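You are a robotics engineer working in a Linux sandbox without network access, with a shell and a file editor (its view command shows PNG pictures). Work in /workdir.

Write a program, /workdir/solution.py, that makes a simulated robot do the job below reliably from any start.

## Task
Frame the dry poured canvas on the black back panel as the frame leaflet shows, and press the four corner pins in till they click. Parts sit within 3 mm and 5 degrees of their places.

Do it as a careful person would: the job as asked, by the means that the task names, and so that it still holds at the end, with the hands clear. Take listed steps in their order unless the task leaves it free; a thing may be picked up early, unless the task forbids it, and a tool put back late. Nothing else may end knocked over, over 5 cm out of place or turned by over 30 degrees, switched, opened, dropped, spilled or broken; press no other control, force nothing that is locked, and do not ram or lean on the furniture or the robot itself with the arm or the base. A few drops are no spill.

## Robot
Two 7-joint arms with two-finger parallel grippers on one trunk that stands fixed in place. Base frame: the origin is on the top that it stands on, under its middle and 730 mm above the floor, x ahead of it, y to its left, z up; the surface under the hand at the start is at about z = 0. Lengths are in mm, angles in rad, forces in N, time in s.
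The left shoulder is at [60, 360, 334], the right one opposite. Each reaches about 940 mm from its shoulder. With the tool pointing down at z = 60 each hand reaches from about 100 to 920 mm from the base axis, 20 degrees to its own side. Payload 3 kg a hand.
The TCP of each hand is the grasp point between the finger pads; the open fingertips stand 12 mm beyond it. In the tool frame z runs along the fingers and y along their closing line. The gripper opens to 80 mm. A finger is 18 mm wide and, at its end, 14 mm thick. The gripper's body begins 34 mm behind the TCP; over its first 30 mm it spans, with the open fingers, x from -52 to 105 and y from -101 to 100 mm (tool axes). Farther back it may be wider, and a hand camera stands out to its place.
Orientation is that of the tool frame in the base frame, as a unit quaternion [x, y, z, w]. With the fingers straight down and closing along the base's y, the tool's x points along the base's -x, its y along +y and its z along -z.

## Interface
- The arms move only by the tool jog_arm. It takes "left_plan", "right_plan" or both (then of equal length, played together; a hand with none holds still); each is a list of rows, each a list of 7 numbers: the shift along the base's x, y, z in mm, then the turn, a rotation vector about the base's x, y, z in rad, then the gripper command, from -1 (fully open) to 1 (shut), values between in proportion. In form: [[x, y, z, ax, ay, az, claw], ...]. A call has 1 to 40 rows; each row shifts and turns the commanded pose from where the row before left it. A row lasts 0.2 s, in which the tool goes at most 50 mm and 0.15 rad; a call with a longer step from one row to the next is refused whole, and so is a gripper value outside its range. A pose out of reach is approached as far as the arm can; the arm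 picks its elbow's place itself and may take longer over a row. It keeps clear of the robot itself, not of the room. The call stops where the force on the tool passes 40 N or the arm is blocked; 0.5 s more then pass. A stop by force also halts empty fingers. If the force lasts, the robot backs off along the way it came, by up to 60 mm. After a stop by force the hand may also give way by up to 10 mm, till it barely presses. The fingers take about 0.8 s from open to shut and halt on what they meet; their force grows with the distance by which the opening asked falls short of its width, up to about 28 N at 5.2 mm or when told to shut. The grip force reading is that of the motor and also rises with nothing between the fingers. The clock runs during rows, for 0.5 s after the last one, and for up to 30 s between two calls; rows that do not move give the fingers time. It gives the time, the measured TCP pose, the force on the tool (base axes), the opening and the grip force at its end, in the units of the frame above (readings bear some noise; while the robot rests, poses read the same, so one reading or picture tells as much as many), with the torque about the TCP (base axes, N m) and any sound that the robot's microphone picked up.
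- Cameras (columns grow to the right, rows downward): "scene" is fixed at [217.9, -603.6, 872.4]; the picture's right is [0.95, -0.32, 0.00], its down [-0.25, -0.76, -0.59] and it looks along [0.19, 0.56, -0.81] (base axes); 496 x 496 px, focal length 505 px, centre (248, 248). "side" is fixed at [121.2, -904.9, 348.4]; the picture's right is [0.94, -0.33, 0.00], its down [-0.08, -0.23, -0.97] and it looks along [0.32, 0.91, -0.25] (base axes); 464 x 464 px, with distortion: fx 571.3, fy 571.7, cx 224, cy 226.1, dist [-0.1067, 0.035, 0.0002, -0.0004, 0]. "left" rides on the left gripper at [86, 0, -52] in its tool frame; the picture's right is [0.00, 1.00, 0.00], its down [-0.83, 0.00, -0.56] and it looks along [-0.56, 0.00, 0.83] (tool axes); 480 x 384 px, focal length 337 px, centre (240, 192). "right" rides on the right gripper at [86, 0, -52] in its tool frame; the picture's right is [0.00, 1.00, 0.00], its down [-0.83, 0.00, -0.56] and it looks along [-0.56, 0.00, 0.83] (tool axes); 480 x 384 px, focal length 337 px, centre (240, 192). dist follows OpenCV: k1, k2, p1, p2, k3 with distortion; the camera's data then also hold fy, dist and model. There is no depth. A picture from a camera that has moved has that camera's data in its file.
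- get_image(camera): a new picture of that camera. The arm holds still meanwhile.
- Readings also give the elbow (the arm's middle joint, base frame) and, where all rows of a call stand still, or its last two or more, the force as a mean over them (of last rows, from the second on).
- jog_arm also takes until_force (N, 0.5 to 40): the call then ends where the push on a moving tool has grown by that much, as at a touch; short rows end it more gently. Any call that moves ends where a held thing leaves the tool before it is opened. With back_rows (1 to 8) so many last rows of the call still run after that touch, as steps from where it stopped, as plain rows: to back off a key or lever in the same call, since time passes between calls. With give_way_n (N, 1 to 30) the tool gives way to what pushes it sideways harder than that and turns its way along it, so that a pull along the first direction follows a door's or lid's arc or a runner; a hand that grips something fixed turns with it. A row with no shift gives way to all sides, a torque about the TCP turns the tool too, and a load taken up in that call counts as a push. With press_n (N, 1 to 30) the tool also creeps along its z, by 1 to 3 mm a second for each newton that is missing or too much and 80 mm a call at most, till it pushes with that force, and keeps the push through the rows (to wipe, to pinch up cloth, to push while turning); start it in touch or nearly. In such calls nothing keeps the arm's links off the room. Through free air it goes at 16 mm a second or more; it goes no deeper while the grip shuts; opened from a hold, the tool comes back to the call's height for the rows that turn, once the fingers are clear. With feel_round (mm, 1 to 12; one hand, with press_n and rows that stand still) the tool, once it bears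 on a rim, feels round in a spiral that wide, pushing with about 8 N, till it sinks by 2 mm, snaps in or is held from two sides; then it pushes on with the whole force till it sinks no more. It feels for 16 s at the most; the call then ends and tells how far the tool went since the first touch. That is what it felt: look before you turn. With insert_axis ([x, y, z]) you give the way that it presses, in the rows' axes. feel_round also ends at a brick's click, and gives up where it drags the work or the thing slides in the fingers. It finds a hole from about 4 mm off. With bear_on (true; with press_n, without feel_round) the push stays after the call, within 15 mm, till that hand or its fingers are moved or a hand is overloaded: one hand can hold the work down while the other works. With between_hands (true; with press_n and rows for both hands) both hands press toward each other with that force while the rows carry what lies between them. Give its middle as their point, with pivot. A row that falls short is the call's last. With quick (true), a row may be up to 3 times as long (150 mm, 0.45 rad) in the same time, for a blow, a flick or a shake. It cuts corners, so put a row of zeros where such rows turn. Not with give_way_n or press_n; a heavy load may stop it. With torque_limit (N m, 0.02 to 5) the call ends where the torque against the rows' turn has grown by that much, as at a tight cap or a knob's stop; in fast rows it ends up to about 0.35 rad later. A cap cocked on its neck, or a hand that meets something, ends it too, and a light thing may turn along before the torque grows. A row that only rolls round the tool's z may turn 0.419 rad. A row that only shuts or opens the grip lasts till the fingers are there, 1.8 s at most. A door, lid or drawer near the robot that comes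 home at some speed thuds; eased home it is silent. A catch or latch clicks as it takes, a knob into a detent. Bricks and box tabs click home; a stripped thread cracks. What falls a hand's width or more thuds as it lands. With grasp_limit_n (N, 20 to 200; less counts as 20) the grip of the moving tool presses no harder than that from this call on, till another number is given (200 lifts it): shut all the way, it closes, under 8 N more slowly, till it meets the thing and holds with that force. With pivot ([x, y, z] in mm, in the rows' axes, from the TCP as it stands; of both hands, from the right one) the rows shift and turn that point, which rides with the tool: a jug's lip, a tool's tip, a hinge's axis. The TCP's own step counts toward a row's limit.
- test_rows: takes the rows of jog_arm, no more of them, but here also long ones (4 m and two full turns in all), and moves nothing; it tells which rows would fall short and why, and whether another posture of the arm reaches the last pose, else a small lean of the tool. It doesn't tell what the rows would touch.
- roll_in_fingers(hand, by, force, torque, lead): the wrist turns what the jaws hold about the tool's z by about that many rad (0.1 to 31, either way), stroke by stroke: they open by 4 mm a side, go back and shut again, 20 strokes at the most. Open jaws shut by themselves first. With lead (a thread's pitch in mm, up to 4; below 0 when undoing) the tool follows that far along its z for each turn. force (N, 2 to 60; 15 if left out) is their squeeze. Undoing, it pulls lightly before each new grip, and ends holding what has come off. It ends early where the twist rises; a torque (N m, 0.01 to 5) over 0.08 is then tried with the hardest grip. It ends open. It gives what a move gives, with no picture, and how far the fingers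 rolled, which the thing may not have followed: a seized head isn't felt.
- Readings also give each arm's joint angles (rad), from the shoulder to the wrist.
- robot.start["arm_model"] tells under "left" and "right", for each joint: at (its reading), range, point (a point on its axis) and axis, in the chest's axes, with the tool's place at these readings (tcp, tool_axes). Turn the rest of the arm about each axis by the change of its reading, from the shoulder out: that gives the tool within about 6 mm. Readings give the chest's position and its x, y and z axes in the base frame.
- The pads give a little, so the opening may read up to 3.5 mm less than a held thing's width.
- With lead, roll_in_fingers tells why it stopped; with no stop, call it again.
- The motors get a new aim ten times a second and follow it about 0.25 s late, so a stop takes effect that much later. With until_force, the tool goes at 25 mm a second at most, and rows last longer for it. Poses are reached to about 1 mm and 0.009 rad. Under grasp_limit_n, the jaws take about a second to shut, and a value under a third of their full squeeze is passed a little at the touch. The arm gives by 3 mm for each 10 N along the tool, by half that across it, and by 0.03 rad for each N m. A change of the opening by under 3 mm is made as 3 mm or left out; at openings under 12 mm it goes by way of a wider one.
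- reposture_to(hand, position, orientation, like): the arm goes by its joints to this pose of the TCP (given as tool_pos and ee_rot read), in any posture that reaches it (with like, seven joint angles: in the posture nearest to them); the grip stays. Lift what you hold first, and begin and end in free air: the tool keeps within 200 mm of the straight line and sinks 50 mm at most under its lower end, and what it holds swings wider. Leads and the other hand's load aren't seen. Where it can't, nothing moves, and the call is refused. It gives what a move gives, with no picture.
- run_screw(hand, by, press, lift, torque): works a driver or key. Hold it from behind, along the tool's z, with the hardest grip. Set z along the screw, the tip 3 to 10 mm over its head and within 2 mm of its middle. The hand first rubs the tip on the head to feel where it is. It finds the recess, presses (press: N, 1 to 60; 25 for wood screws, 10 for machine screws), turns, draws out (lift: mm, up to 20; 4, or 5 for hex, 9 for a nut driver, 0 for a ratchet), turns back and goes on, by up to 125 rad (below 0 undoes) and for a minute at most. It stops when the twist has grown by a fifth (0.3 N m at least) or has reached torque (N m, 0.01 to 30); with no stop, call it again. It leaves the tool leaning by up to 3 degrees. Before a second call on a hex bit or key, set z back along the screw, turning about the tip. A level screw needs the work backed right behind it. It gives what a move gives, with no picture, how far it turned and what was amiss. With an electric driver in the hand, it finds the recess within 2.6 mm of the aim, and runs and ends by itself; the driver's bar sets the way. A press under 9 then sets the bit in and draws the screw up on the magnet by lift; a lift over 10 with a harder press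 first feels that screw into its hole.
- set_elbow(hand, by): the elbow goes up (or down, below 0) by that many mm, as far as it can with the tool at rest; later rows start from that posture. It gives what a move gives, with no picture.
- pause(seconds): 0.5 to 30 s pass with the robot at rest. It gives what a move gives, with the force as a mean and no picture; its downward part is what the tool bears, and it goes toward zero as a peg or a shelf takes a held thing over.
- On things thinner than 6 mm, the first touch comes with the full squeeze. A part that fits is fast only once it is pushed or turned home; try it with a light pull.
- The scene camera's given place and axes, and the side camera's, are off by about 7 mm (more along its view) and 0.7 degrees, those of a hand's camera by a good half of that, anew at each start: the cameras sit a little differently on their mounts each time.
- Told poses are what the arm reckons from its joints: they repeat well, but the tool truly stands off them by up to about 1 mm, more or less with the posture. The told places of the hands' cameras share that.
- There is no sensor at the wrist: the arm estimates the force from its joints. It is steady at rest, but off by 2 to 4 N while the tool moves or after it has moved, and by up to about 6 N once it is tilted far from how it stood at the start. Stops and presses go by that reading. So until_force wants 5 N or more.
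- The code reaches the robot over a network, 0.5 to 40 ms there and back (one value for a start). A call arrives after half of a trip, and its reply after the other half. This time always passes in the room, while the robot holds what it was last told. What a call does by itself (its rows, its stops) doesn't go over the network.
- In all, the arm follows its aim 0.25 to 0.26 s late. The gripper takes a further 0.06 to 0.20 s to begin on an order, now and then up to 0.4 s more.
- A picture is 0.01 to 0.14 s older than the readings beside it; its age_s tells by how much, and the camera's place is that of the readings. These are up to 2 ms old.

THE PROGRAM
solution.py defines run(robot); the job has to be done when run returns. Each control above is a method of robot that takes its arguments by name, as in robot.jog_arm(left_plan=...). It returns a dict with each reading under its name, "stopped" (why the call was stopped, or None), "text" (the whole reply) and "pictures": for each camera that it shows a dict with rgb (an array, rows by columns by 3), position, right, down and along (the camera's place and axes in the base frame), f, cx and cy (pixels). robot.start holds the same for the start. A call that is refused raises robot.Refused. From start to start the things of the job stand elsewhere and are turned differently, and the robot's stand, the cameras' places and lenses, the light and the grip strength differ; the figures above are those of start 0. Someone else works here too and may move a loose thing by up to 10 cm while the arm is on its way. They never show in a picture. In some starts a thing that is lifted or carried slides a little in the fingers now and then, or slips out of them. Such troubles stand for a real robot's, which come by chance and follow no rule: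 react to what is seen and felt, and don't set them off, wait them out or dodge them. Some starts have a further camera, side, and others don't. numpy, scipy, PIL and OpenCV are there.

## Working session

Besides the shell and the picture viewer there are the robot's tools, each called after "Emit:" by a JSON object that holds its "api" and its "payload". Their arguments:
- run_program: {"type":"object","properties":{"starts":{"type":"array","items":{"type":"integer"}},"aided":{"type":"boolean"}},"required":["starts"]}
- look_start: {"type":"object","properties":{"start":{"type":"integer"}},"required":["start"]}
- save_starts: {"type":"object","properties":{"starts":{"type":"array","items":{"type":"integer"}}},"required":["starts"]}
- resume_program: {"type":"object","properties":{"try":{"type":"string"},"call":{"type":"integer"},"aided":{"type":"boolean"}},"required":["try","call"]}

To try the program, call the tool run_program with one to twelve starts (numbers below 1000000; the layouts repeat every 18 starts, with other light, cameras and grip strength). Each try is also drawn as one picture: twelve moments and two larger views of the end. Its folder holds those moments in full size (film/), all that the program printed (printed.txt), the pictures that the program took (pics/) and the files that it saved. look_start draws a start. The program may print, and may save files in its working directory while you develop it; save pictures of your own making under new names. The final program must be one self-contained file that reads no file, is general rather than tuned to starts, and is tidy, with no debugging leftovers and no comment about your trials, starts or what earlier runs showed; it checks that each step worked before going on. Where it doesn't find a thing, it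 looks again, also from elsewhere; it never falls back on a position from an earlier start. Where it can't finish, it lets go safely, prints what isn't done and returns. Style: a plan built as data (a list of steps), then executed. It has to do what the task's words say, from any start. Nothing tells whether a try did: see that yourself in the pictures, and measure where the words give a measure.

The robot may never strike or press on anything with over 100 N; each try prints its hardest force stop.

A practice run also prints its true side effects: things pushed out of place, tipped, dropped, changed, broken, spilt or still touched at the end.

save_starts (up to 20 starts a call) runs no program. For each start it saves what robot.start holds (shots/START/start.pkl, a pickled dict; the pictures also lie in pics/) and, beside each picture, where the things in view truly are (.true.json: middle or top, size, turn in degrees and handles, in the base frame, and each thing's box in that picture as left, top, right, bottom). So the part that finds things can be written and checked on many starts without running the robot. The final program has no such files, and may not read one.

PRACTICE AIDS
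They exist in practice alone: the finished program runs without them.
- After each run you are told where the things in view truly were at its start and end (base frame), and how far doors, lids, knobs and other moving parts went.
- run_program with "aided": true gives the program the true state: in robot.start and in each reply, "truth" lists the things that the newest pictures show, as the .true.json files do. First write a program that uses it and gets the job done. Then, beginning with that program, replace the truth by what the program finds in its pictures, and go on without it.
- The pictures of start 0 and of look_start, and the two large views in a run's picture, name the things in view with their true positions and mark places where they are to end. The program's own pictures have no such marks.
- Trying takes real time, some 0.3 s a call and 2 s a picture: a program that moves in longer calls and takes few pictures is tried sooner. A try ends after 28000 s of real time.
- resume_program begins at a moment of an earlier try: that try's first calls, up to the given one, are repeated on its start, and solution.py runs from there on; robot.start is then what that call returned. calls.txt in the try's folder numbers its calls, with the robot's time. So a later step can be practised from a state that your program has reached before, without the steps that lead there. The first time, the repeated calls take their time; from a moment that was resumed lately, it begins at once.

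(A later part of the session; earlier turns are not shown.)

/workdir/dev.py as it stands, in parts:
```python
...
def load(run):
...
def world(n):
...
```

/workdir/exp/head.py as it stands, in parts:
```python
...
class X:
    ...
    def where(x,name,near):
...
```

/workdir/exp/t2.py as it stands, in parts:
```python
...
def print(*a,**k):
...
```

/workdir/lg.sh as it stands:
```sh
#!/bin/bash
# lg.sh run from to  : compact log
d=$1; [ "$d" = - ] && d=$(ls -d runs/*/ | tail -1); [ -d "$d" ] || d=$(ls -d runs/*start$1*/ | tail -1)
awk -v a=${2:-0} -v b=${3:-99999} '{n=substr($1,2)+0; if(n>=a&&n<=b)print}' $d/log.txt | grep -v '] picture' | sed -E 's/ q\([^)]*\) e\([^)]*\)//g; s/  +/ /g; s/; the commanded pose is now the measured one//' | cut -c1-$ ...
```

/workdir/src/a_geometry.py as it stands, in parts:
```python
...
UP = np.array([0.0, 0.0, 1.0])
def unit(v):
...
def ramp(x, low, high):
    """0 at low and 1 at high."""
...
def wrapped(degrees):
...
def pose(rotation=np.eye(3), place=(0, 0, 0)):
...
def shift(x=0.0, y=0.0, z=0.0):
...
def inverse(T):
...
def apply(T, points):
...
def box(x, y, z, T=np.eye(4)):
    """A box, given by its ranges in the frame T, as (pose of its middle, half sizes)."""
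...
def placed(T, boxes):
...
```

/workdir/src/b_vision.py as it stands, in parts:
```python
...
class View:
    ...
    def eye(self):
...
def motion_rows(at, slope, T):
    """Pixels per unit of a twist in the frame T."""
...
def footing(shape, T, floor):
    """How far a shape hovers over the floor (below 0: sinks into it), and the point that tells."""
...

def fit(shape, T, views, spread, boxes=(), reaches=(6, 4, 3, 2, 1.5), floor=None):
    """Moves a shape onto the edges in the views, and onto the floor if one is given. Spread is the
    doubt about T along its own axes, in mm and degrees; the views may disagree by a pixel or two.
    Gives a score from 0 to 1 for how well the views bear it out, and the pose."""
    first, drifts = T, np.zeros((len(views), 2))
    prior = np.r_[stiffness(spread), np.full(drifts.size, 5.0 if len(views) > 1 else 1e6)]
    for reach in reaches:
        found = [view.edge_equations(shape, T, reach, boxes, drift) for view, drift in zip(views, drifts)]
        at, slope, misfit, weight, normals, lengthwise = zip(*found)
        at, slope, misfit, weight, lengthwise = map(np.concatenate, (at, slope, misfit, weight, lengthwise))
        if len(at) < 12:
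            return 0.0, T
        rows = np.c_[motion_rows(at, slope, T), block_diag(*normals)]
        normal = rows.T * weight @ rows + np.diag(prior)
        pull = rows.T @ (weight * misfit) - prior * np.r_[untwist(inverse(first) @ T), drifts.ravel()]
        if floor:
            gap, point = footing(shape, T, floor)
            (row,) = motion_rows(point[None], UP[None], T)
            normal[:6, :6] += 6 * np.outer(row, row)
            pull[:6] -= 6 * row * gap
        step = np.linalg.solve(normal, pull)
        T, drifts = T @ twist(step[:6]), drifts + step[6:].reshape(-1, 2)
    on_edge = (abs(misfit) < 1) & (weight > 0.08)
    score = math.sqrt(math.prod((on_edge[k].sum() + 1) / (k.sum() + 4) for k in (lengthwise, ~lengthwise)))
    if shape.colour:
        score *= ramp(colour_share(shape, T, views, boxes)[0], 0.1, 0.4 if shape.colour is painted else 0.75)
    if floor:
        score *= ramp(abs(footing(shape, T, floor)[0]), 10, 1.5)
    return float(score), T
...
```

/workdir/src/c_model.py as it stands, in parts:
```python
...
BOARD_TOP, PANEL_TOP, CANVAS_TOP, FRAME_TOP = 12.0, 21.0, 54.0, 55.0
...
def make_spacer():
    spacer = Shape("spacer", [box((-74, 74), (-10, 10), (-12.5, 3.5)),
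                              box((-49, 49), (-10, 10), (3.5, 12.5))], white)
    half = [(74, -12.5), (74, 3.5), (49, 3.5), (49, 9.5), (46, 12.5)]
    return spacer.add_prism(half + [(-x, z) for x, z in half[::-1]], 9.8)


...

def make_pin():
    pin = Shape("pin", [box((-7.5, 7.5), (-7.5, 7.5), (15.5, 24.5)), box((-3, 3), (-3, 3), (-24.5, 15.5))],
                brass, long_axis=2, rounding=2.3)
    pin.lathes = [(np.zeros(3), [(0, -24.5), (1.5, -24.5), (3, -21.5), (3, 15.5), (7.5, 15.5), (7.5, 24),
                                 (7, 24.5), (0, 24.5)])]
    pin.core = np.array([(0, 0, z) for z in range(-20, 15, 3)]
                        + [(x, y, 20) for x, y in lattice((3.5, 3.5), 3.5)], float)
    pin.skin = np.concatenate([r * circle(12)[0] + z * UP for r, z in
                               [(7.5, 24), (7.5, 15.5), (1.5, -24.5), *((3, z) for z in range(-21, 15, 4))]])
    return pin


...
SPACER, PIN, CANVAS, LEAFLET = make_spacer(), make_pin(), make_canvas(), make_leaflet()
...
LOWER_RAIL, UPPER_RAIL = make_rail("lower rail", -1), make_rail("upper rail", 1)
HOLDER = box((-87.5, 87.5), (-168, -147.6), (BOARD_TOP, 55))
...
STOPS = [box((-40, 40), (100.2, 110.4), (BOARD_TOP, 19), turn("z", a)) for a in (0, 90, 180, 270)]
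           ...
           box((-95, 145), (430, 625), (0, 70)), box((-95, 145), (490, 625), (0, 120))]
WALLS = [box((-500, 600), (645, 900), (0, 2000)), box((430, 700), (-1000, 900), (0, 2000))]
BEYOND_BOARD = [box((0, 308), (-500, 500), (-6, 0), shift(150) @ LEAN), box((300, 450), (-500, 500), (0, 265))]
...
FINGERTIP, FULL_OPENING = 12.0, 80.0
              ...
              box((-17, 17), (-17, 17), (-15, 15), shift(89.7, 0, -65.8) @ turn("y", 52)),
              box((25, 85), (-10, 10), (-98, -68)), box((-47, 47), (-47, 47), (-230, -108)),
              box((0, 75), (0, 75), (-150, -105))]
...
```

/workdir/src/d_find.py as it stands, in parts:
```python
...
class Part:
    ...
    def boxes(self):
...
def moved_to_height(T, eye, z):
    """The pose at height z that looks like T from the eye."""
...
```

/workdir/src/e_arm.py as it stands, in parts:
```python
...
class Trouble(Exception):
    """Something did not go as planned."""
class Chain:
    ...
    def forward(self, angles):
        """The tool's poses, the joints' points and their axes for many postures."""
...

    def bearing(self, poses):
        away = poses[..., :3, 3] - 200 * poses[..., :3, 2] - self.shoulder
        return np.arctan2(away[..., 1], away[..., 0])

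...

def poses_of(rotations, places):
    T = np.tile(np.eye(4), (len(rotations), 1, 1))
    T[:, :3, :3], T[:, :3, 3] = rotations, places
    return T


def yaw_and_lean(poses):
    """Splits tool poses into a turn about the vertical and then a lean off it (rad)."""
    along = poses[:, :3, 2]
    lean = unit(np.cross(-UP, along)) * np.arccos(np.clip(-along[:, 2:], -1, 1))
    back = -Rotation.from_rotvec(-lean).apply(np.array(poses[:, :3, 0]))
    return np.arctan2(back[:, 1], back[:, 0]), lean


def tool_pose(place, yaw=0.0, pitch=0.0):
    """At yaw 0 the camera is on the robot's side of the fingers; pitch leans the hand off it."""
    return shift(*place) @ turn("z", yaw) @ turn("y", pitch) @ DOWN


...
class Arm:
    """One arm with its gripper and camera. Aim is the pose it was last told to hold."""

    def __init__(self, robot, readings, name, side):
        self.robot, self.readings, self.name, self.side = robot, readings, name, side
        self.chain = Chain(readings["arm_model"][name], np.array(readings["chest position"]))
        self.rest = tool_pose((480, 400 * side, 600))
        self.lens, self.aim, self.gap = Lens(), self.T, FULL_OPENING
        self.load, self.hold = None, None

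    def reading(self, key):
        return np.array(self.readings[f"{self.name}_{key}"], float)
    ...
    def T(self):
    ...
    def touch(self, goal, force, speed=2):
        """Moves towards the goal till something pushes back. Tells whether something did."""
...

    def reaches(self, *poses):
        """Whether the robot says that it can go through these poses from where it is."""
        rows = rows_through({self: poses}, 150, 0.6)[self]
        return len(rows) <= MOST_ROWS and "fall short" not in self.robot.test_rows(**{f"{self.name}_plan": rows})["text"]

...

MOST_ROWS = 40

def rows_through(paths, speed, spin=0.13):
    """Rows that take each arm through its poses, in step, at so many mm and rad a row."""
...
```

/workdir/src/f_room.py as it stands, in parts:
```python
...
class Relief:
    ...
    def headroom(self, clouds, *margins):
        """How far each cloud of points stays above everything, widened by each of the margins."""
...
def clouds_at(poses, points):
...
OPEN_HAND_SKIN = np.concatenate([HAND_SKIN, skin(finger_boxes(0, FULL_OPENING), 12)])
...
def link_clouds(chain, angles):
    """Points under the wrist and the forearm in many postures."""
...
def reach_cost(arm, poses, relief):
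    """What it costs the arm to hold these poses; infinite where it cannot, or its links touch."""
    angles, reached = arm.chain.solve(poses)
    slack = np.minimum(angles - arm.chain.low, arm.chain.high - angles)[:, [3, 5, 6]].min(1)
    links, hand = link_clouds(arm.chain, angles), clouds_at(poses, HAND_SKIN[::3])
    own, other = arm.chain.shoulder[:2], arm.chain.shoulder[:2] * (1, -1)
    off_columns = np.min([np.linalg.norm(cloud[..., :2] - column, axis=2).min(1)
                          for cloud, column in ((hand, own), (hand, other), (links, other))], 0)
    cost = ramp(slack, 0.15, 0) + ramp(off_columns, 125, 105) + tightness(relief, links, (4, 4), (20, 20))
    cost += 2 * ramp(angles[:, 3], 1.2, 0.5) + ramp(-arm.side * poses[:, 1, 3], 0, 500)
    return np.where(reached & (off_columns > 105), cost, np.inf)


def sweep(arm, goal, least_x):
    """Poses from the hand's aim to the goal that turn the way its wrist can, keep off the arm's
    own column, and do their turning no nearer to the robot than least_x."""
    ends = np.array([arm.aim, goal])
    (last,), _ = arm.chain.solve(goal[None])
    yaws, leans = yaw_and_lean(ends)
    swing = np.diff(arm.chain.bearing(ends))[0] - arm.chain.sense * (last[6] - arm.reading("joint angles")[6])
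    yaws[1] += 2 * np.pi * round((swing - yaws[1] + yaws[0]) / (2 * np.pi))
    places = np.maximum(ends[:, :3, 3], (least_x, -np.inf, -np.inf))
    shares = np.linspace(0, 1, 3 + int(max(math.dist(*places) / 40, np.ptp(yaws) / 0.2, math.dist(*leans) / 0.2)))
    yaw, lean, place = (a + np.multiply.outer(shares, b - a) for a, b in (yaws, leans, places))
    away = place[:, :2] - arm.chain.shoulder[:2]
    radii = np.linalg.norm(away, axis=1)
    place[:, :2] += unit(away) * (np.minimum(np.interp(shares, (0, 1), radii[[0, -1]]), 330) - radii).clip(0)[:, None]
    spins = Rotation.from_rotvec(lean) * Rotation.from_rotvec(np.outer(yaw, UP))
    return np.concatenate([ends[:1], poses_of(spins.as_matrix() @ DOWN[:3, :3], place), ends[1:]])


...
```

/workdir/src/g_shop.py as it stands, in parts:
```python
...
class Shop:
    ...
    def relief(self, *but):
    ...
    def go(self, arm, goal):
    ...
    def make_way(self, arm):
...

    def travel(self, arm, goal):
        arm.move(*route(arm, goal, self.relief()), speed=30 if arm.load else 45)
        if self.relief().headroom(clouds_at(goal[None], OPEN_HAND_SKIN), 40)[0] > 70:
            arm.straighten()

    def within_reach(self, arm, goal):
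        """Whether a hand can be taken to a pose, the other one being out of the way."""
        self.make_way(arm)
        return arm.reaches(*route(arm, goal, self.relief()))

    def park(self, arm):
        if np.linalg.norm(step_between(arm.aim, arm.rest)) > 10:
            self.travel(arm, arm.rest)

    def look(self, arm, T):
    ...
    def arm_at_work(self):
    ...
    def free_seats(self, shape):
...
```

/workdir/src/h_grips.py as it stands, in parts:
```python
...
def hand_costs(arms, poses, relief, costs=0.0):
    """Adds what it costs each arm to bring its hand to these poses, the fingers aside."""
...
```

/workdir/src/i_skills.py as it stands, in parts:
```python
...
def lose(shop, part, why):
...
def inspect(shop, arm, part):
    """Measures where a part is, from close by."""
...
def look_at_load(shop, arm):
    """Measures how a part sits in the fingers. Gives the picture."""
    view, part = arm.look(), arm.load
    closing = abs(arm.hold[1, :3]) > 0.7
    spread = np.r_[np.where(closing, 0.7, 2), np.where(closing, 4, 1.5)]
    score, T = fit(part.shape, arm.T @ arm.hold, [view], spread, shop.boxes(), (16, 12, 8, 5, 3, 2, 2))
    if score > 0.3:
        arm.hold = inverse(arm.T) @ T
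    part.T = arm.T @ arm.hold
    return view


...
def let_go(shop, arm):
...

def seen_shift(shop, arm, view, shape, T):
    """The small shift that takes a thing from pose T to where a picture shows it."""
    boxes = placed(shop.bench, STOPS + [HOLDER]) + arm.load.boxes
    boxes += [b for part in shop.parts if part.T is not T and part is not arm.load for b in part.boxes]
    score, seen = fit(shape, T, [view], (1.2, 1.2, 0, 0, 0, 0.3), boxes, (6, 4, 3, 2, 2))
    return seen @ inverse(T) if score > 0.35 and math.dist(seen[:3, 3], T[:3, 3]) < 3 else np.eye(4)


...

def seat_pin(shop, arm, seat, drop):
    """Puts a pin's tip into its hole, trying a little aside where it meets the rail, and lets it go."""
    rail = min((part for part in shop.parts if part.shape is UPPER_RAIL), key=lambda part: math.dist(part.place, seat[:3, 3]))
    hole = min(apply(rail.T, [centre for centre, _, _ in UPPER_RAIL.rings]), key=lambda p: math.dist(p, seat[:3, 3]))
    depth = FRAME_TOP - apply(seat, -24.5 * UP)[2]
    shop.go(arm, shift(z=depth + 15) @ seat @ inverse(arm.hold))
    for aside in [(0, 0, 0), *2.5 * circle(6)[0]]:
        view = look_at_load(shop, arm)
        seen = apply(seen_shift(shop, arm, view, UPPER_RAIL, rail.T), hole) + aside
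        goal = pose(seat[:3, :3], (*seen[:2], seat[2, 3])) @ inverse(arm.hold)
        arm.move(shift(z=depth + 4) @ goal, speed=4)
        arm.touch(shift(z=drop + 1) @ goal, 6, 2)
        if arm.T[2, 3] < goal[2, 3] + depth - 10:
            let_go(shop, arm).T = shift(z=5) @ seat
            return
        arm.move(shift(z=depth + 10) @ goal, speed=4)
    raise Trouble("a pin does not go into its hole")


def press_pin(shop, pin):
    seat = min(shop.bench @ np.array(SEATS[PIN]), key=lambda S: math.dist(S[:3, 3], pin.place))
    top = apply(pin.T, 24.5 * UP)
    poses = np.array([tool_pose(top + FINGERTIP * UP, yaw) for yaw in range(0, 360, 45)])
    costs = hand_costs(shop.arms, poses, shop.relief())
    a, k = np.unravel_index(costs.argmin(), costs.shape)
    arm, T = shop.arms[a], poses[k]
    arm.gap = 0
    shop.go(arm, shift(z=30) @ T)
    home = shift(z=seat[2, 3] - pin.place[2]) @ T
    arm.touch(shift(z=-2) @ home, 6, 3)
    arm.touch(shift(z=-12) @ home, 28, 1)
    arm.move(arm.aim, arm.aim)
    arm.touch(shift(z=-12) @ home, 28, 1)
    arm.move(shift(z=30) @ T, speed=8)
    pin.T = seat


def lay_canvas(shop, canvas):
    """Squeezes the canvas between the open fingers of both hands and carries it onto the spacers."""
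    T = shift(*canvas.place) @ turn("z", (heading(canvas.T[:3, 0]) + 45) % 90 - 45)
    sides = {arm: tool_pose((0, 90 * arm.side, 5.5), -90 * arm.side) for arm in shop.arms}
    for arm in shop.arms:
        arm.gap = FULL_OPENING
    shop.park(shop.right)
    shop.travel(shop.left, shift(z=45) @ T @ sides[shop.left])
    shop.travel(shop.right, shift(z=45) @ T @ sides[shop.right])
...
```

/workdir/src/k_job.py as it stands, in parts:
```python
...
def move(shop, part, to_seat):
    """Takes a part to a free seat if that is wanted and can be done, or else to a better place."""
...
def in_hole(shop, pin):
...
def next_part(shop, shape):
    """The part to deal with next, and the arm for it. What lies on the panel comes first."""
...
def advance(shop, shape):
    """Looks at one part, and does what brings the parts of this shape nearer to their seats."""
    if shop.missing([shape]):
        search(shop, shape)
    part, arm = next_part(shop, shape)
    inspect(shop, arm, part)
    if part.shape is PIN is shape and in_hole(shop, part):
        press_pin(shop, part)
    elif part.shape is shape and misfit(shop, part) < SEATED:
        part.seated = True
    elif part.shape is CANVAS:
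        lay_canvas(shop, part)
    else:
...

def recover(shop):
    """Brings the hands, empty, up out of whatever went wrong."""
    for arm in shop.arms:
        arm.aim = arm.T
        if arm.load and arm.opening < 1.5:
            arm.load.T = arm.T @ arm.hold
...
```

View /workdir/v/a.png

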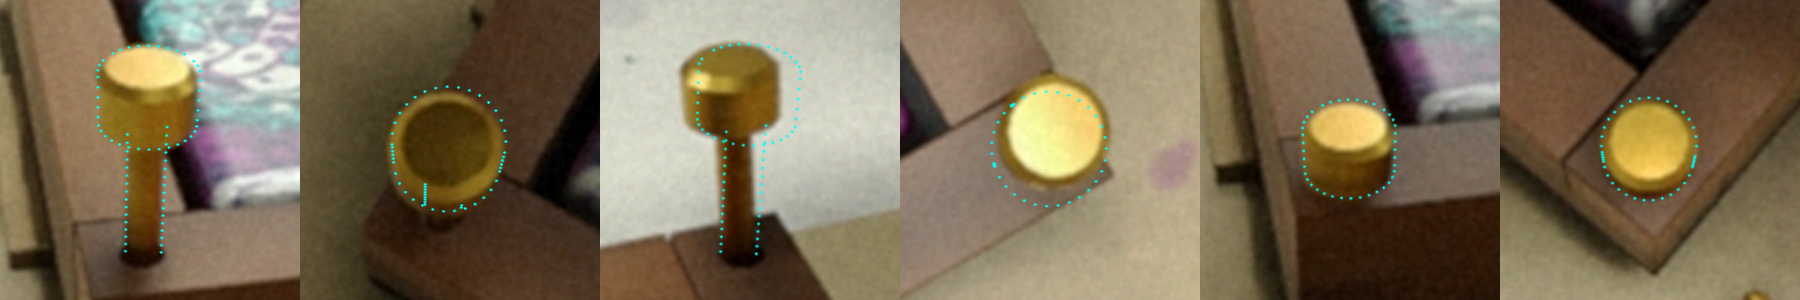

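```bash
cd /workdir; python3 - <<'E'
def sub(f,a,b,n=1):
    s=open(f).read(); assert a in s,(f,a); open(f,'w').write(s.replace(a,b,n))
sub('src/c_model.py','box((430, 700), (-1000, 900)','box((392, 700), (-1000, 900)')
sub('src/c_model.py','(-47, 47), (-230, -108)','(-47, 47), (-275, -108)')
sub('src/c_model.py','half[::-1]], 9.8)','half[::-1]], 9.7)')
sub('src/c_model.py','(7.5, 15.5), (7.5, 24),\n                                 (7, 24.5), (0, 24.5)])]','(7.4, 15.5), (7.4, 23.3),\n                                 (6.2, 24.5), (0, 24.5)])]')
sub('src/b_vision.py','''reaches=(6, 4, 3, 2, 1.5), floor=None):
    """Moves a shape onto the edges in the views, and onto the floor if one is given. Spread is the
    doubt about T along its own axes, in mm and degrees; the views may disagree by a pixel or two.
    Gives a score from 0 to 1 for how well the views bear it out, and the pose."""''','''reaches=(6, 4, 3, 2, 1.5), floor=None, anchor=None):
    """Moves a shape onto the edges in the views, and onto the floor if one is given; an anchor is a
    point of it that keeps its distance from the eye. Spread is the doubt about T along its own
    axes, in mm and degrees; the views may disagree by a pixel or two. Gives a score from 0 to 1
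    for how well the views bear it out, and the pose."""''')
sub('src/b_vision.py','''        if floor:
            gap, point = footing(shape, T, floor)
            (row,) = motion_rows(point[None], UP[None], T)
            normal[:6, :6] += 6 * np.outer(row, row)
            pull[:6] -= 6 * row * gap
''','''        ties = [(*footing(shape, T, floor), UP, 6)] if floor else []
        if anchor is not None:
            point, sight = apply(T, anchor), unit(apply(first, anchor) - views[0].eye)
            ties.append((sight @ (point - apply(first, anchor)), point, sight, 150))
        for gap, point, way, strength in ties:
            (row,) = motion_rows(point[None], way[None], T)
            normal[:6, :6] += strength * np.outer(row, row)
            pull[:6] -= strength * row * gap
''')
sub('src/i_skills.py','''[view], spread, shop.boxes(), (16, 12, 8, 5, 3, 2, 2))
''','''[view], spread, shop.boxes(), (16, 12, 8, 5, 3, 2, 2),
                   anchor=apply(inverse(arm.hold), 6 * UP))
''')
s=open('src/i_skills.py').read()
a=s.index('def seat_pin'); b=s.index('def lay_canvas')
s=s[:a]+'''def seat_pin(shop, arm, seat, drop):
    """Puts a pin into its hole. Where its tip meets the rail, a picture tells how far off it is."""
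    pin = arm.load
    rail = min((part for part in shop.parts if part.shape is UPPER_RAIL), key=lambda part: math.dist(part.place, seat[:3, 3]))
    hole = min(apply(rail.T, [centre for centre, _, _ in UPPER_RAIL.rings]), key=lambda p: math.dist(p, seat[:3, 3]))
    far_end = [box((-100, 100), (-11, 11), (-18, 18), rail.T @ shift(-0.5 * apply(inverse(rail.T), hole)[0]))]
    depth = FRAME_TOP - apply(seat, TIP)[2]
    shop.go(arm, shift(z=depth + 8) @ seat @ inverse(arm.hold))
    view = look_at_load(shop, arm)
    seen = apply(seen_shift(shop, arm, view, UPPER_RAIL, rail.T, far_end), hole)
    goal = pose(seat[:3, :3], (*seen[:2], seat[2, 3])) @ inverse(arm.hold)
    for _ in range(5):
        arm.move(shift(z=depth + 3) @ goal, speed=3)
        if not arm.touch(shift(z=depth - 8) @ goal, 6, 1.5):
            arm.touch(shift(z=drop + 1) @ goal, 14, 2)
            let_go(shop, arm).T = shift(z=9) @ seat
            return press_pin(shop, pin)
        view = look_at_load(shop, arm)
        seen = apply(seen_shift(shop, arm, view, UPPER_RAIL, rail.T, far_end), hole)
        miss = seen - moved_to_height(pin.T @ shift(*TIP), view.eye, seen[2])[:3, 3]
        goal = pose(goal[:3, :3], (*(arm.T[:3, 3] + np.clip(miss, -4, 4))[:2], goal[2, 3]))
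        arm.move(shift(z=3) @ arm.aim, speed=3)
    raise Trouble("a pin does not go into its hole")


def press_pin(shop, pin):
    """Presses a pin home with shut fingertips, and feels how high its head then stands."""
    seat = min(shop.free_seats(PIN), key=lambda S: math.dist(S[:3, 3], pin.place))
    poses = np.array([tool_pose(apply(seat, FINGERTIP * UP - TIP), yaw) for yaw in range(0, 360, 30)])
    costs = hand_costs(shop.arms, poses, shop.relief(pin)) + [[arm is not shop.arm_at_work()] for arm in shop.arms]
    a, k = np.unravel_index(costs.argmin(), costs.shape)
    arm, home = shop.arms[a], poses[k]
    arm.gap = 0
    shop.go(arm, shift(z=45) @ home)
    arm.touch(shift(z=-6) @ home, 6, 3)
    for force in (16, 26, 34):
        arm.touch(shift(z=-16) @ home, force, 1.5)
    arm.touch(shift(z=-6) @ home, 6, 1)
    proud = arm.T[2, 3] - home[2, 3]
    arm.move(shift(z=45) @ home, speed=10)
    if proud < -4:
        lose(shop, pin, "is not in its hole")
    pin.T, pin.seated = shift(z=max(proud, 0)) @ seat, proud < 1.5


'''+s[b:]
s=s.replace('def seen_shift(shop, arm, view, shape, T):','def seen_shift(shop, arm, view, shape, T, blinds=()):')
s=s.replace('boxes = placed(shop.bench, STOPS + [HOLDER]) + arm.load.boxes','boxes = [*blinds, *placed(shop.bench, STOPS + [HOLDER]), *arm.load.boxes]')
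open('src/i_skills.py','w').write(s)
sub('src/c_model.py','def make_pin():','TIP, HEAD = -24.5 * UP, 20 * UP\n\n\ndef make_pin():')
sub('src/k_job.py','''    part, arm = next_part(shop, shape)
    inspect(shop, arm, part)
    if part.shape is PIN is shape and in_hole(shop, part):
        press_pin(shop, part)
    elif part''','''    part, arm = next_part(shop, shape)
    if part.shape is PIN is shape and in_hole(shop, part):
        return press_pin(shop, part)
    inspect(shop, arm, part)
    if part''')
E
grep -n "STATE pin" runs/024_start214/log.txt | head -2; ./mk.sh exp/t2.py 024 288
```

```text
375:[288] # STATE pin cpu 158 real 402
435:[330] # STATE pin cpu 178 real 467
```

Emit:
{"api": "resume_program", "payload": {"try": "runs/024_start214", "call": 288, "aided": true}}

```text
start 214: the program ran to its end; ended at 701 s after 52 calls; force stops 0; side effects: none; picture: runs/025_start214/film.png
truly, at the start (base frame, mm): canvas spacer middle [293.0, -232.0, 25.0], turned -90.0 degrees; canvas spacer middle [218.0, -217.0, 25.0], turned 88.0 degrees; dry poured canvas middle [413.0, -232.0, 51.0], turned -90.0 degrees; lower frame rail middle [336.0, 183.0, 29.0], turned -3.0 degrees; upper frame rail middle [375.0, 279.0, 29.0], turned 175.0 degrees; lower frame rail middle [353.0, 329.0, 29.0], turned 0.0 degrees; upper frame rail middle [443.0, 413.0, 29.0], turned -175.0 degrees; corner pin middle [496.0, -129.0, 17.0], turned 18.0 degrees; corner pin middle [287.0, -337.0, 12.0], turned -92.0 degrees; corner pin middle [229.0, 121.0, 17.0], turned 94.0 degrees; corner pin middle [509.0, 13.0, 12.0], turned -27.0 degrees; frame leaflet middle [647.0, 48.0, 133.0], turned -90.0 degrees; framing board middle [353.0, 48.0, 28.0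], turned -90.0 degrees; back panel middle [353.0, 48.0, 21.0], turned -90.0 degrees; folded purple paint shirt middle [339.0, -457.0, 31.0], turned -89.0 degrees; yellow paint shirt middle [369.0, 571.0, 36.0], its own corners (two of the hem, then the upper outer ends) [[373.0, 492.0, 5.0], [365.0, 564.0, 5.0], [467.0, 620.0, 5.0], [292.0, 516.0, 5.0]], the middle of its top edge [392.0, 655.0, 9.0], 20% lying open
truly, at the end (base frame, mm): canvas spacer middle [393.0, 48.0, 34.0], turned -90.0 degrees; canvas spacer middle [315.0, 48.0, 34.0], turned 90.0 degrees; dry poured canvas middle [353.0, 49.0, 46.0], turned -90.0 degrees; lower frame rail middle [444.0, 47.0, 38.0], turned 90.0 degrees; upper frame rail middle [354.0, 137.0, 38.0], turned 180.0 degrees; lower frame rail middle [264.0, 48.0, 38.0], turned -90.0 degrees; upper frame rail middle [354.0, -42.0, 38.0], turned 180.0 degrees; corner pin middle [496.0, -129.0, 17.0], turned 18.0 degrees; corner pin middle [287.0, -338.0, 12.0], turned -101.0 degrees; corner pin middle [444.0, 137.0, 51.0], turned 78.0 degrees; corner pin middle [509.0, 13.0, 12.0], turned -26.0 degrees; back panel middle [354.0, 48.0, 21.0], turned -90.0 degrees; framing board middle [353.0, 48.0, 28.0], turned -90.0 degrees; frame leaflet middle [647.0, 48.0, 133.0], turned -90.0 degrees; yellow paint shirt middle [369.0, 571.0, 36.0], its own corners (two of the hem, then the upper outer ends) [[373.0, 492.0, 5.0], [365.0, 564.0, 5.0], [467.0, 620.0, 5.0], [292.0, 516.0, 5.0]], the middle of its top edge [392.0, 655.0, 9.0], 20% lying open; laundry tray middle [378.0, 568.0, 25.0], turned 0.0 degrees
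Giving up: it was tried too often. Not done: press the four corner pins in; take the hands clear.
```

```bash
cd /workdir; W=170 ./lg.sh - | grep -E '#|touch|stopped|sound|REFUSED|fall' | grep -v STATE | sed -E 's/the force on the tool changed.*asked//; s/\(left hand\)://; s/\(right hand\)://' | head -90
```

```text
[6] # inspect pin 0.74 [ 2.3 -0. -0.2 -1.2 -0.7 0.1] true-est [-0.8 0.1 -0. ] tilt 83 at [-123.6 72.9 17. ] misfit 76.1
[7] # PICK pin [-123.6 72.9 17. ] L1.4(l39 k0 d0.2)
[9] # last_look pin 0.69 [ 0. -0. 0.8 -0.1 -0. 0. ] true-est [-0.1 0.4 -0.1] tilt 83
[11] jog take/touch {'until_force': 8} t=639 L7 p(207.5 109.4 28.9) F(-1.8 -1.8 -0.9) w31.4 
[15] # look_at_load pin 0.59 [-0.3 0.2 -0.6 -2.2 0.8 0. ] true-est [-0.5 1. -0.2] tilt 84
[16] test best_landing/within_reach/reaches left hand would fall short: row 4, 5, 6, 7, 8, 9, 10, 11, 12, 13 (row 4: the arm would meet the robot's body; short by 5.0 mm 
[17] test best_landing/within_reach/reaches left hand would fall short: row 5, 6, 7, 8, 9, 10, 11, 12, 13 (row 5: the arm would meet the robot's body; short by 5.0 mm and
[18] test best_landing/within_reach/reaches left hand would fall short: row 10, 11, 12 (row 10: joint 5, 6 at its end (1 is at the shoulder); short by 31.0 mm and 0.209 r
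[19] # LAND 4.801153419075971
[21] # look_at_load pin 0.70 [ 2.3 0.5 -0.2 0.7 -5.4 -0. ] true-est [-0.6 2.5 0.8] tilt 1
[21] # seen_shift upper rail 0.61 [ 0.3 1.1 -0. -0. 0. -0. ] true-est [-1.1 2.4 0.7] tilt 0
[23] jog seat_pin/touch {'until_force': 6} t=655 L8 p(444.2 143.4 100.0) F(-4.7 0.4 0.1) w13.4 
[24] jog seat_pin/touch {'until_force': 14} t=658 L14 p(444.5 144.3 80.0) F(-3.8 1.8 -5.1) w13.4 stopped in row 14  the force on the tool changed by as much a
[27] # SAYS Trying again: the left arm stopped short (out of reach).
[30] # SAYS Trying again: the left arm stopped short (out of reach).
[31] # SAYS Trying again: the left arm stopped short (out of reach).
[32] # SAYS Trying again: the left arm stopped short (out of reach).
[33] # SAYS Trying again: the left arm stopped short (out of reach).
[34] # SAYS Trying again: the left arm stopped short (out of reach).
[35] # SAYS Trying again: the left arm stopped short (out of reach).
[36] # SAYS Trying again: the left arm stopped short (out of reach).
[37] # SAYS Trying again: the left arm stopped short (out of reach).
[38] # SAYS Trying again: the left arm stopped short (out of reach).
[39] # SAYS Trying again: the left arm stopped short (out of reach).
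[40] # SAYS Trying again: the left arm stopped short (out of reach).
[41] # SAYS Trying again: the left arm stopped short (out of reach).
[42] # SAYS Trying again: the left arm stopped short (out of reach).
[43] # SAYS Trying again: the left arm stopped short (out of reach).
[44] # SAYS Trying again: the left arm stopped short (out of reach).
[45] # SAYS Trying again: the left arm stopped short (out of reach).
[46] # SAYS Trying again: the left arm stopped short (out of reach).
[47] # SAYS Trying again: the left arm stopped short (out of reach).
[48] # SAYS Trying again: the left arm stopped short (out of reach).
[49] # SAYS Trying again: the left arm stopped short (out of reach).
[50] # SAYS Trying again: the left arm stopped short (out of reach).
[51] # SAYS Trying again: the left arm stopped short (out of reach).
[52] # SAYS Trying again: the left arm stopped short (out of reach).
[52] # SAYS Giving up: it was tried too often. Not done: press the four corner pins in; take the hands clear.
[52] # END cpu 22 real 63
```

```bash
cd /workdir; grep -E '^\[(15|16|17|18|20|2[4-9]|3[01])\]' runs/025_start214/log.txt | grep -v picture | cut -c1-330
```

```text
[15] # look_at_load pin 0.59 [-0.3  0.2 -0.6 -2.2  0.8  0. ] true-est [-0.5  1.  -0.2] tilt 84
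[16] test best_landing/within_reach/reaches left hand would fall short: row 4, 5, 6, 7, 8, 9, 10, 11, 12, 13 (row 4: the arm would meet the robot's body; short by 5.0 mm and 0.105 rad; another posture of the arm reaches the last pose)
[17] test best_landing/within_reach/reaches left hand would fall short: row 5, 6, 7, 8, 9, 10, 11, 12, 13 (row 5: the arm would meet the robot's body; short by 5.0 mm and 0.087 rad; another posture of the arm reaches the last pose)
[18] test best_landing/within_reach/reaches left hand would fall short: row 10, 11, 12 (row 10: joint 5, 6 at its end (1 is at the shoulder); short by 31.0 mm and 0.209 rad; another posture of the arm reaches the last pose)
[20] jog seat_pin  t=651 L22 p(444.2 145.9 114.4) F(-2.1 -0.1 -0.4) w13.4 q(2.5 -0.9 -2.4 2.2 -2.4 -0.6 0.7) e(312 495 491) 
[24] jog seat_pin/touch {'until_force': 14} t=658 L14 p(444.5 144.3 80.0) F(-3.8 1.8 -5.1) w13.4 q(2.5 -0.9 -2.5 2.1 -2.4 -0.5 0.7) e(323 480 486) stopped in row 14 (left hand): the force on the tool changed by as much as was asked; the commanded pose now lies on the row's line, as far along as the tool got
[25] jog seat_pin/let_go/set_gap  t=660 L3 p(444.5 144.6 79.4) F(-1.5 -0.3 -2.3) w21.4 q(2.5 -0.9 -2.5 2.1 -2.4 -0.5 0.7) e(323 480 486) 
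[26] jog seat_pin/let_go  t=662 L5 p(444.6 143.6 113.2) F(-2.5 -0.3 -2.8) w21.4 q(2.5 -0.8 -2.4 2.2 -2.4 -0.5 0.7) e(309 470 514) 
[27] jog seat_pin/press_pin  t=665 L24 p(442.5 143.2 116.6) F(-1.0 -1.4 -1.9) w0.0 q(2.9 -0.5 -2.6 2.1 -2.7 -0.5 2.1) e(285 381 570) 
[27] # SAYS Trying again: the left arm stopped short (out of reach).
[28] jog recover/set_gap  t=666 L3 p(442.5 143.2 117.1) F(-1.3 -0.8 -1.6) w8.0 q(2.9 -0.5 -2.6 2.1 -2.7 -0.5 2.1) e(285 380 570) 
[29] jog recover  t=667 L3 p(442.2 143.5 137.3) F(-1.7 -0.3 -2.2) w8.0 q(2.8 -0.5 -2.6 2.1 -2.7 -0.5 2.1) e(273 377 581) 
[29] # STATE pin cpu 14 real 42
[30] jog press_pin  t=669 L16 p(442.3 144.5 137.0) F(-2.1 -0.3 -1.8) w0.0 q(2.8 -0.5 -2.6 2.1 -2.7 -0.5 2.1) e(272 378 582) 
[30] # SAYS Trying again: the left arm stopped short (out of reach).
[30] # STATE pin cpu 14 real 43
[31] jog press_pin  t=670 L16 p(440.4 145.3 136.5) F(-1.6 -0.6 -1.1) w0.0 q(2.8 -0.5 -2.6 2.2 -2.7 -0.5 2.1) e(271 379 583) 
[31] # SAYS Trying again: the left arm stopped short (out of reach).
[31] # STATE pin cpu 14 real 43
```

```bash
cd /workdir; cp -r src old/src_rows; python3 - <<'E'
def sub(f,a,b,n=1):
    s=open(f).read(); assert a in s,(f,a); open(f,'w').write(s.replace(a,b,n))
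def between(f,a,b,new):
    s=open(f).read(); i=s.index(a); j=s.index(b,i) if b else len(s); open(f,'w').write(s[:i]+new+s[j:])
between('src/e_arm.py','    def bearing(self','def poses_of','''    def upright_guesses(self, poses):
        away = poses[:, :3, 3] - 200 * poses[:, :3, 2] - self.shoulder
        angles = np.tile([0, 0.3, 0, 2.2, 0, 0.7, 0], (len(poses), 1))
        angles[:, 0] = self.sense * np.arctan2(away[:, 1], away[:, 0])
        middle = (self.low[6] + self.high[6]) / 2
        roll = angles[:, 0] - self.sense * tool_yaws(poses)
        angles[:, 6] = middle + np.radians(wrapped(np.degrees(roll - middle)))
        return angles

    def solve(self, poses, like=None):
        """Postures for many tool poses, with the elbow up or like a given one, and which of them
        reach their pose."""
        angles = self.upright_guesses(poses) if like is None else np.tile(like, (len(poses), 1))
        first, keep = angles.copy(), np.array([0, 0, 25.0, 0, 0, 0, 0])
        for _ in range(24):
            tools, points, axes = self.forward(angles)
            spin = Rotation.from_matrix(poses[:, :3, :3] @ tools[:, :3, :3].transpose(0, 2, 1)).as_rotvec()
            error = np.c_[poses[:, :3, 3] - tools[:, :3, 3], 200 * spin]
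            slopes = np.concatenate([np.cross(axes, tools[:, None, :3, 3] - points), 200 * axes], 2)
            excess = angles - np.clip(angles, self.low, self.high)
            bound = 1e6 * (excess != 0)
            normal = slopes @ slopes.transpose(0, 2, 1) + (bound + keep + 30)[:, None] * np.eye(7)
            pull = slopes @ error[..., None] - (bound * excess + keep * (angles - first))[..., None]
            step = np.linalg.solve(normal, pull)[..., 0]
            angles += step / np.maximum(abs(step).max(1, keepdims=True) / 0.35, 1)
        plain = abs(angles - first)[:, [2, 4]] < np.c_[np.full(len(poses), 0.4), 0.7 + 2 * angles[:, 5].clip(0, 0.7)]
        return angles, plain.all(1) & (abs(error).max(1) < 0.7) & (abs(excess).max(1) < 0.01)


''')
between('src/e_arm.py','def yaw_and_lean','def tool_pose','''def tool_yaws(poses):
    """How far tool poses are turned about the vertical once their lean is taken out (rad)."""
    along = poses[:, :3, 2]
    lean = unit(np.cross(-UP, along)) * np.arccos(np.clip(-along[:, 2:], -1, 1))
    back = -Rotation.from_rotvec(-lean).apply(np.array(poses[:, :3, 0]))
    return np.arctan2(back[:, 1], back[:, 0])


''')
between('src/e_arm.py','    def reaches(self','MOST_ROWS = 40','''    def reaches(self, goal):
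        """Whether the robot says that it has a posture for this pose."""
        text = self.robot.test_rows(**{f"{self.name}_plan": rows_through({self: [goal]}, 150, 0.6)[self]})["text"]
        return "fall short" not in text or "another posture" in text

    def swing(self, T, angles):
        """Goes by its joints to a pose, in the posture nearest to these angles."""
        try:
            reply = self.robot.reposture_to(hand=self.name, position=T[:3, 3].tolist(), like=angles.tolist(),
                                            orientation=Rotation.from_matrix(T[:3, :3]).as_quat().tolist())
        except self.robot.Refused as refusal:
            raise Trouble(f"the {self.name} arm refused a move ({refusal})") from None
        self.readings.update(reply)
        self.aim = self.T
        if reply["stopped"]:
            raise Trouble(f"the {self.name} arm stopped short ({reply['stopped']})")


''')
sub('src/e_arm.py','''        self.load, self.hold = None, None
''','''        self.load, self.hold = None, None
        self.goal, self.shunned = self.aim, []
''')
sub('src/e_arm.py','''Aim is the pose it was last told to hold."""''','''Aim is the pose it was last told to hold, goal the one it
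    last travelled to, and shunned are the goals at which something went wrong."""''')
between('src/f_room.py','def sweep(',None,'''LIFTS = np.array([(0, 0), (25, 0), (50, 0), (80, 0), (80, 40), (120, 0), (120, 60), (170, 0), (170, 70),
                  (230, 0), (230, 80), (300, 0), (300, 100)])


def lifted(arm, T):
    """A pose raised by each of the lifts, and moved out from the shoulder by some of them."""
    outward = unit((T[:3, 3] - arm.chain.shoulder) * (1, 1, 0))
    return np.array([shift(*up * UP + out * outward) @ T for up, out in LIFTS])


def route(arm, goal, relief):
    """The way to a goal: the pose to rise to, the (pose, posture) pairs to swing through from
    there with room to spare, the last of them above the goal."""
    points = OPEN_HAND_SKIN
    if arm.load:
        points = np.concatenate([points, apply(arm.hold, arm.load.shape.skin)])
    starts, ends = lifted(arm, arm.aim), lifted(arm, goal)
    firsts, can_start = arm.chain.solve(starts, arm.reading("joint angles"))
    lasts, can_end = arm.chain.solve(ends)
    firsts[0], can_start[0] = arm.reading("joint angles"), True
    for poses, possible in ((starts, can_start), (ends, can_end)):
        room = np.minimum(*relief.headroom(clouds_at(poses, points), 1, 12))
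        possible &= room >= min(20, room[possible].max(initial=-np.inf))
    options = []
    for i, k in sorted(itertools.product(np.flatnonzero(can_start), np.flatnonzero(can_end)), key=lambda pair: LIFTS[list(pair)].sum()):
        postures = np.linspace(firsts[i], lasts[k], 4 + int(abs(lasts[k] - firsts[i]).max() / 0.08))
        tools = arm.chain.forward(postures)[0]
        room = min(relief.headroom(cloud, 12)[0].min() for cloud in (clouds_at(tools, points), link_clouds(arm.chain, postures)))
        options.append((room, starts[i], ends[k], postures, tools))
        if room >= 18:
            break
    if not options or max(option[0] for option in options) < 0:
        raise Trouble(f"the {arm.name} arm has no clear way")
    _, start, end, postures, tools = max(options, key=lambda option: option[0])
    stops = np.linspace(0, len(postures) - 1, 2 + int(abs(postures[-1] - postures[0])[:6].max() / 0.9)).astype(int)
    return start, [(tools[k], postures[k]) for k in stops[1:-1]] + [(end, postures[-1])]
''')
sub('src/f_room.py','''    return np.where(reached & (off''','''    cost += ramp(abs(angles[:, 5]), 0.3, 0.05)
    for T in arm.shunned:
        cost += 1.2 * (abs(poses - T)[:, :3, :3].max((1, 2)) < 0.3) * (abs(poses - T)[:, :2, 3].max(1) < 30)
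    return np.where(reached & (off''')
between('src/g_shop.py','    def travel(','    def park(','''    def travel(self, arm, goal):
        arm.goal, speed = goal, 15 if arm.load else 35
        start, swings = route(arm, goal, self.relief())
        arm.move(start, speed=speed)
        for T, angles in swings:
            arm.swing(T, angles)
        arm.move(goal, speed=speed)

    def within_reach(self, arm, goal):
        """Whether a hand can be taken to a pose, the other one being out of the way."""
        self.make_way(arm)
        return arm.reaches(goal)

''')
sub('src/k_job.py','''    for arm in shop.arms:
        arm.aim = arm.T
''','''    shop.arm_at_work().shunned.append(shop.arm_at_work().goal)
    for arm in shop.arms:
        arm.aim = arm.T
''')
E
cat > /tmp/a4.py <<'E'
exec(open('/workdir/dev.py').read())
shop=world(16); 
print(shop.left.chain.low,shop.left.chain.high)
for arm in shop.arms:
  for goal in (arm.rest,tool_pose((300,0,60),90*arm.side,20),tool_pose((480,0,100),-90*arm.side,0)):
    t=time.time()
    try: s,sw=route(arm,goal,shop.relief()); print(s[:3,3],[(T[:3,3],q) for T,q in sw],time.time()-t)
    except Trouble as e: print(e)
E
python3 /tmp/a4.py; ./mk.sh exp/t2.py 024 288
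```

```text
[-2.8 -1.6 -2.8  0.2 -2.8 -0.5 -3.6] [2.8 1.6 2.8 2.9 2.8 3.  2. ]
[ 578.2 -290.9  323.2] [(array([ 480., -400.,  600.]), array([-0.1, -0.3,  0. ,  1.7,  0. ,  1.7, -0.1]))] 0.14386296272277832
the right arm has no clear way
[ 578.2 -290.9  323.2] [(array([480.,   0., 125.]), array([ 0.7,  0.3,  0. ,  2.2,  0. ,  0.6, -0.9]))] 0.18301987648010254
[500.7 250.2 274.7] [(array([480., 400., 600.]), array([-0.1, -0.3,  0. ,  1.7,  0. ,  1.7, -0.1]))] 0.19353508949279785
the left arm has no clear way
[500.7 250.2 274.7] [(array([480.,   0., 100.]), array([ 0.7,  0.4,  0. ,  2.2,  0. ,  0.5, -0.9]))] 0.17675423622131348
```

Emit:
{"api": "resume_program", "payload": {"try": "runs/024_start214", "call": 288, "aided": true}}

```text
start 214: the program ran to its end; ended at 2125 s after 1001 calls; force stops 0; side effects: none; picture: runs/026_start214/film.png
truly, at the start (base frame, mm): canvas spacer middle [293.0, -232.0, 25.0], turned -90.0 degrees; canvas spacer middle [218.0, -217.0, 25.0], turned 88.0 degrees; dry poured canvas middle [413.0, -232.0, 51.0], turned -90.0 degrees; lower frame rail middle [336.0, 183.0, 29.0], turned -3.0 degrees; upper frame rail middle [375.0, 279.0, 29.0], turned 175.0 degrees; lower frame rail middle [353.0, 329.0, 29.0], turned 0.0 degrees; upper frame rail middle [443.0, 413.0, 29.0], turned -175.0 degrees; corner pin middle [496.0, -129.0, 17.0], turned 18.0 degrees; corner pin middle [287.0, -337.0, 12.0], turned -92.0 degrees; corner pin middle [229.0, 121.0, 17.0], turned 94.0 degrees; corner pin middle [509.0, 13.0, 12.0], turned -27.0 degrees; frame leaflet middle [647.0, 48.0, 133.0], turned -90.0 degrees; framing board middle [353.0, 48.0, 28.0], turned -90.0 degrees; back panel middle [353.0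, 48.0, 21.0], turned -90.0 degrees; folded purple paint shirt middle [339.0, -457.0, 31.0], turned -89.0 degrees; yellow paint shirt middle [369.0, 571.0, 36.0], its own corners (two of the hem, then the upper outer ends) [[373.0, 492.0, 5.0], [365.0, 564.0, 5.0], [467.0, 620.0, 5.0], [292.0, 516.0, 5.0]], the middle of its top edge [392.0, 655.0, 9.0], 20% lying open
truly, at the end (base frame, mm): dry poured canvas middle [353.0, 49.0, 46.0], turned -90.0 degrees; lower frame rail middle [444.0, 48.0, 38.0], turned 91.0 degrees; upper frame rail middle [353.0, 138.0, 38.0], turned -179.0 degrees; lower frame rail middle [264.0, 46.0, 38.0], turned -89.0 degrees; upper frame rail middle [355.0, -43.0, 38.0], turned -179.0 degrees; corner pin middle [263.0, 137.0, 39.0], turned -4.0 degrees; corner pin middle [265.0, -43.0, 40.0], turned 76.0 degrees; corner pin middle [445.0, -41.0, 40.0], turned -31.0 degrees; corner pin middle [443.0, 139.0, 40.0], turned -28.0 degrees
The canvas is framed.
```

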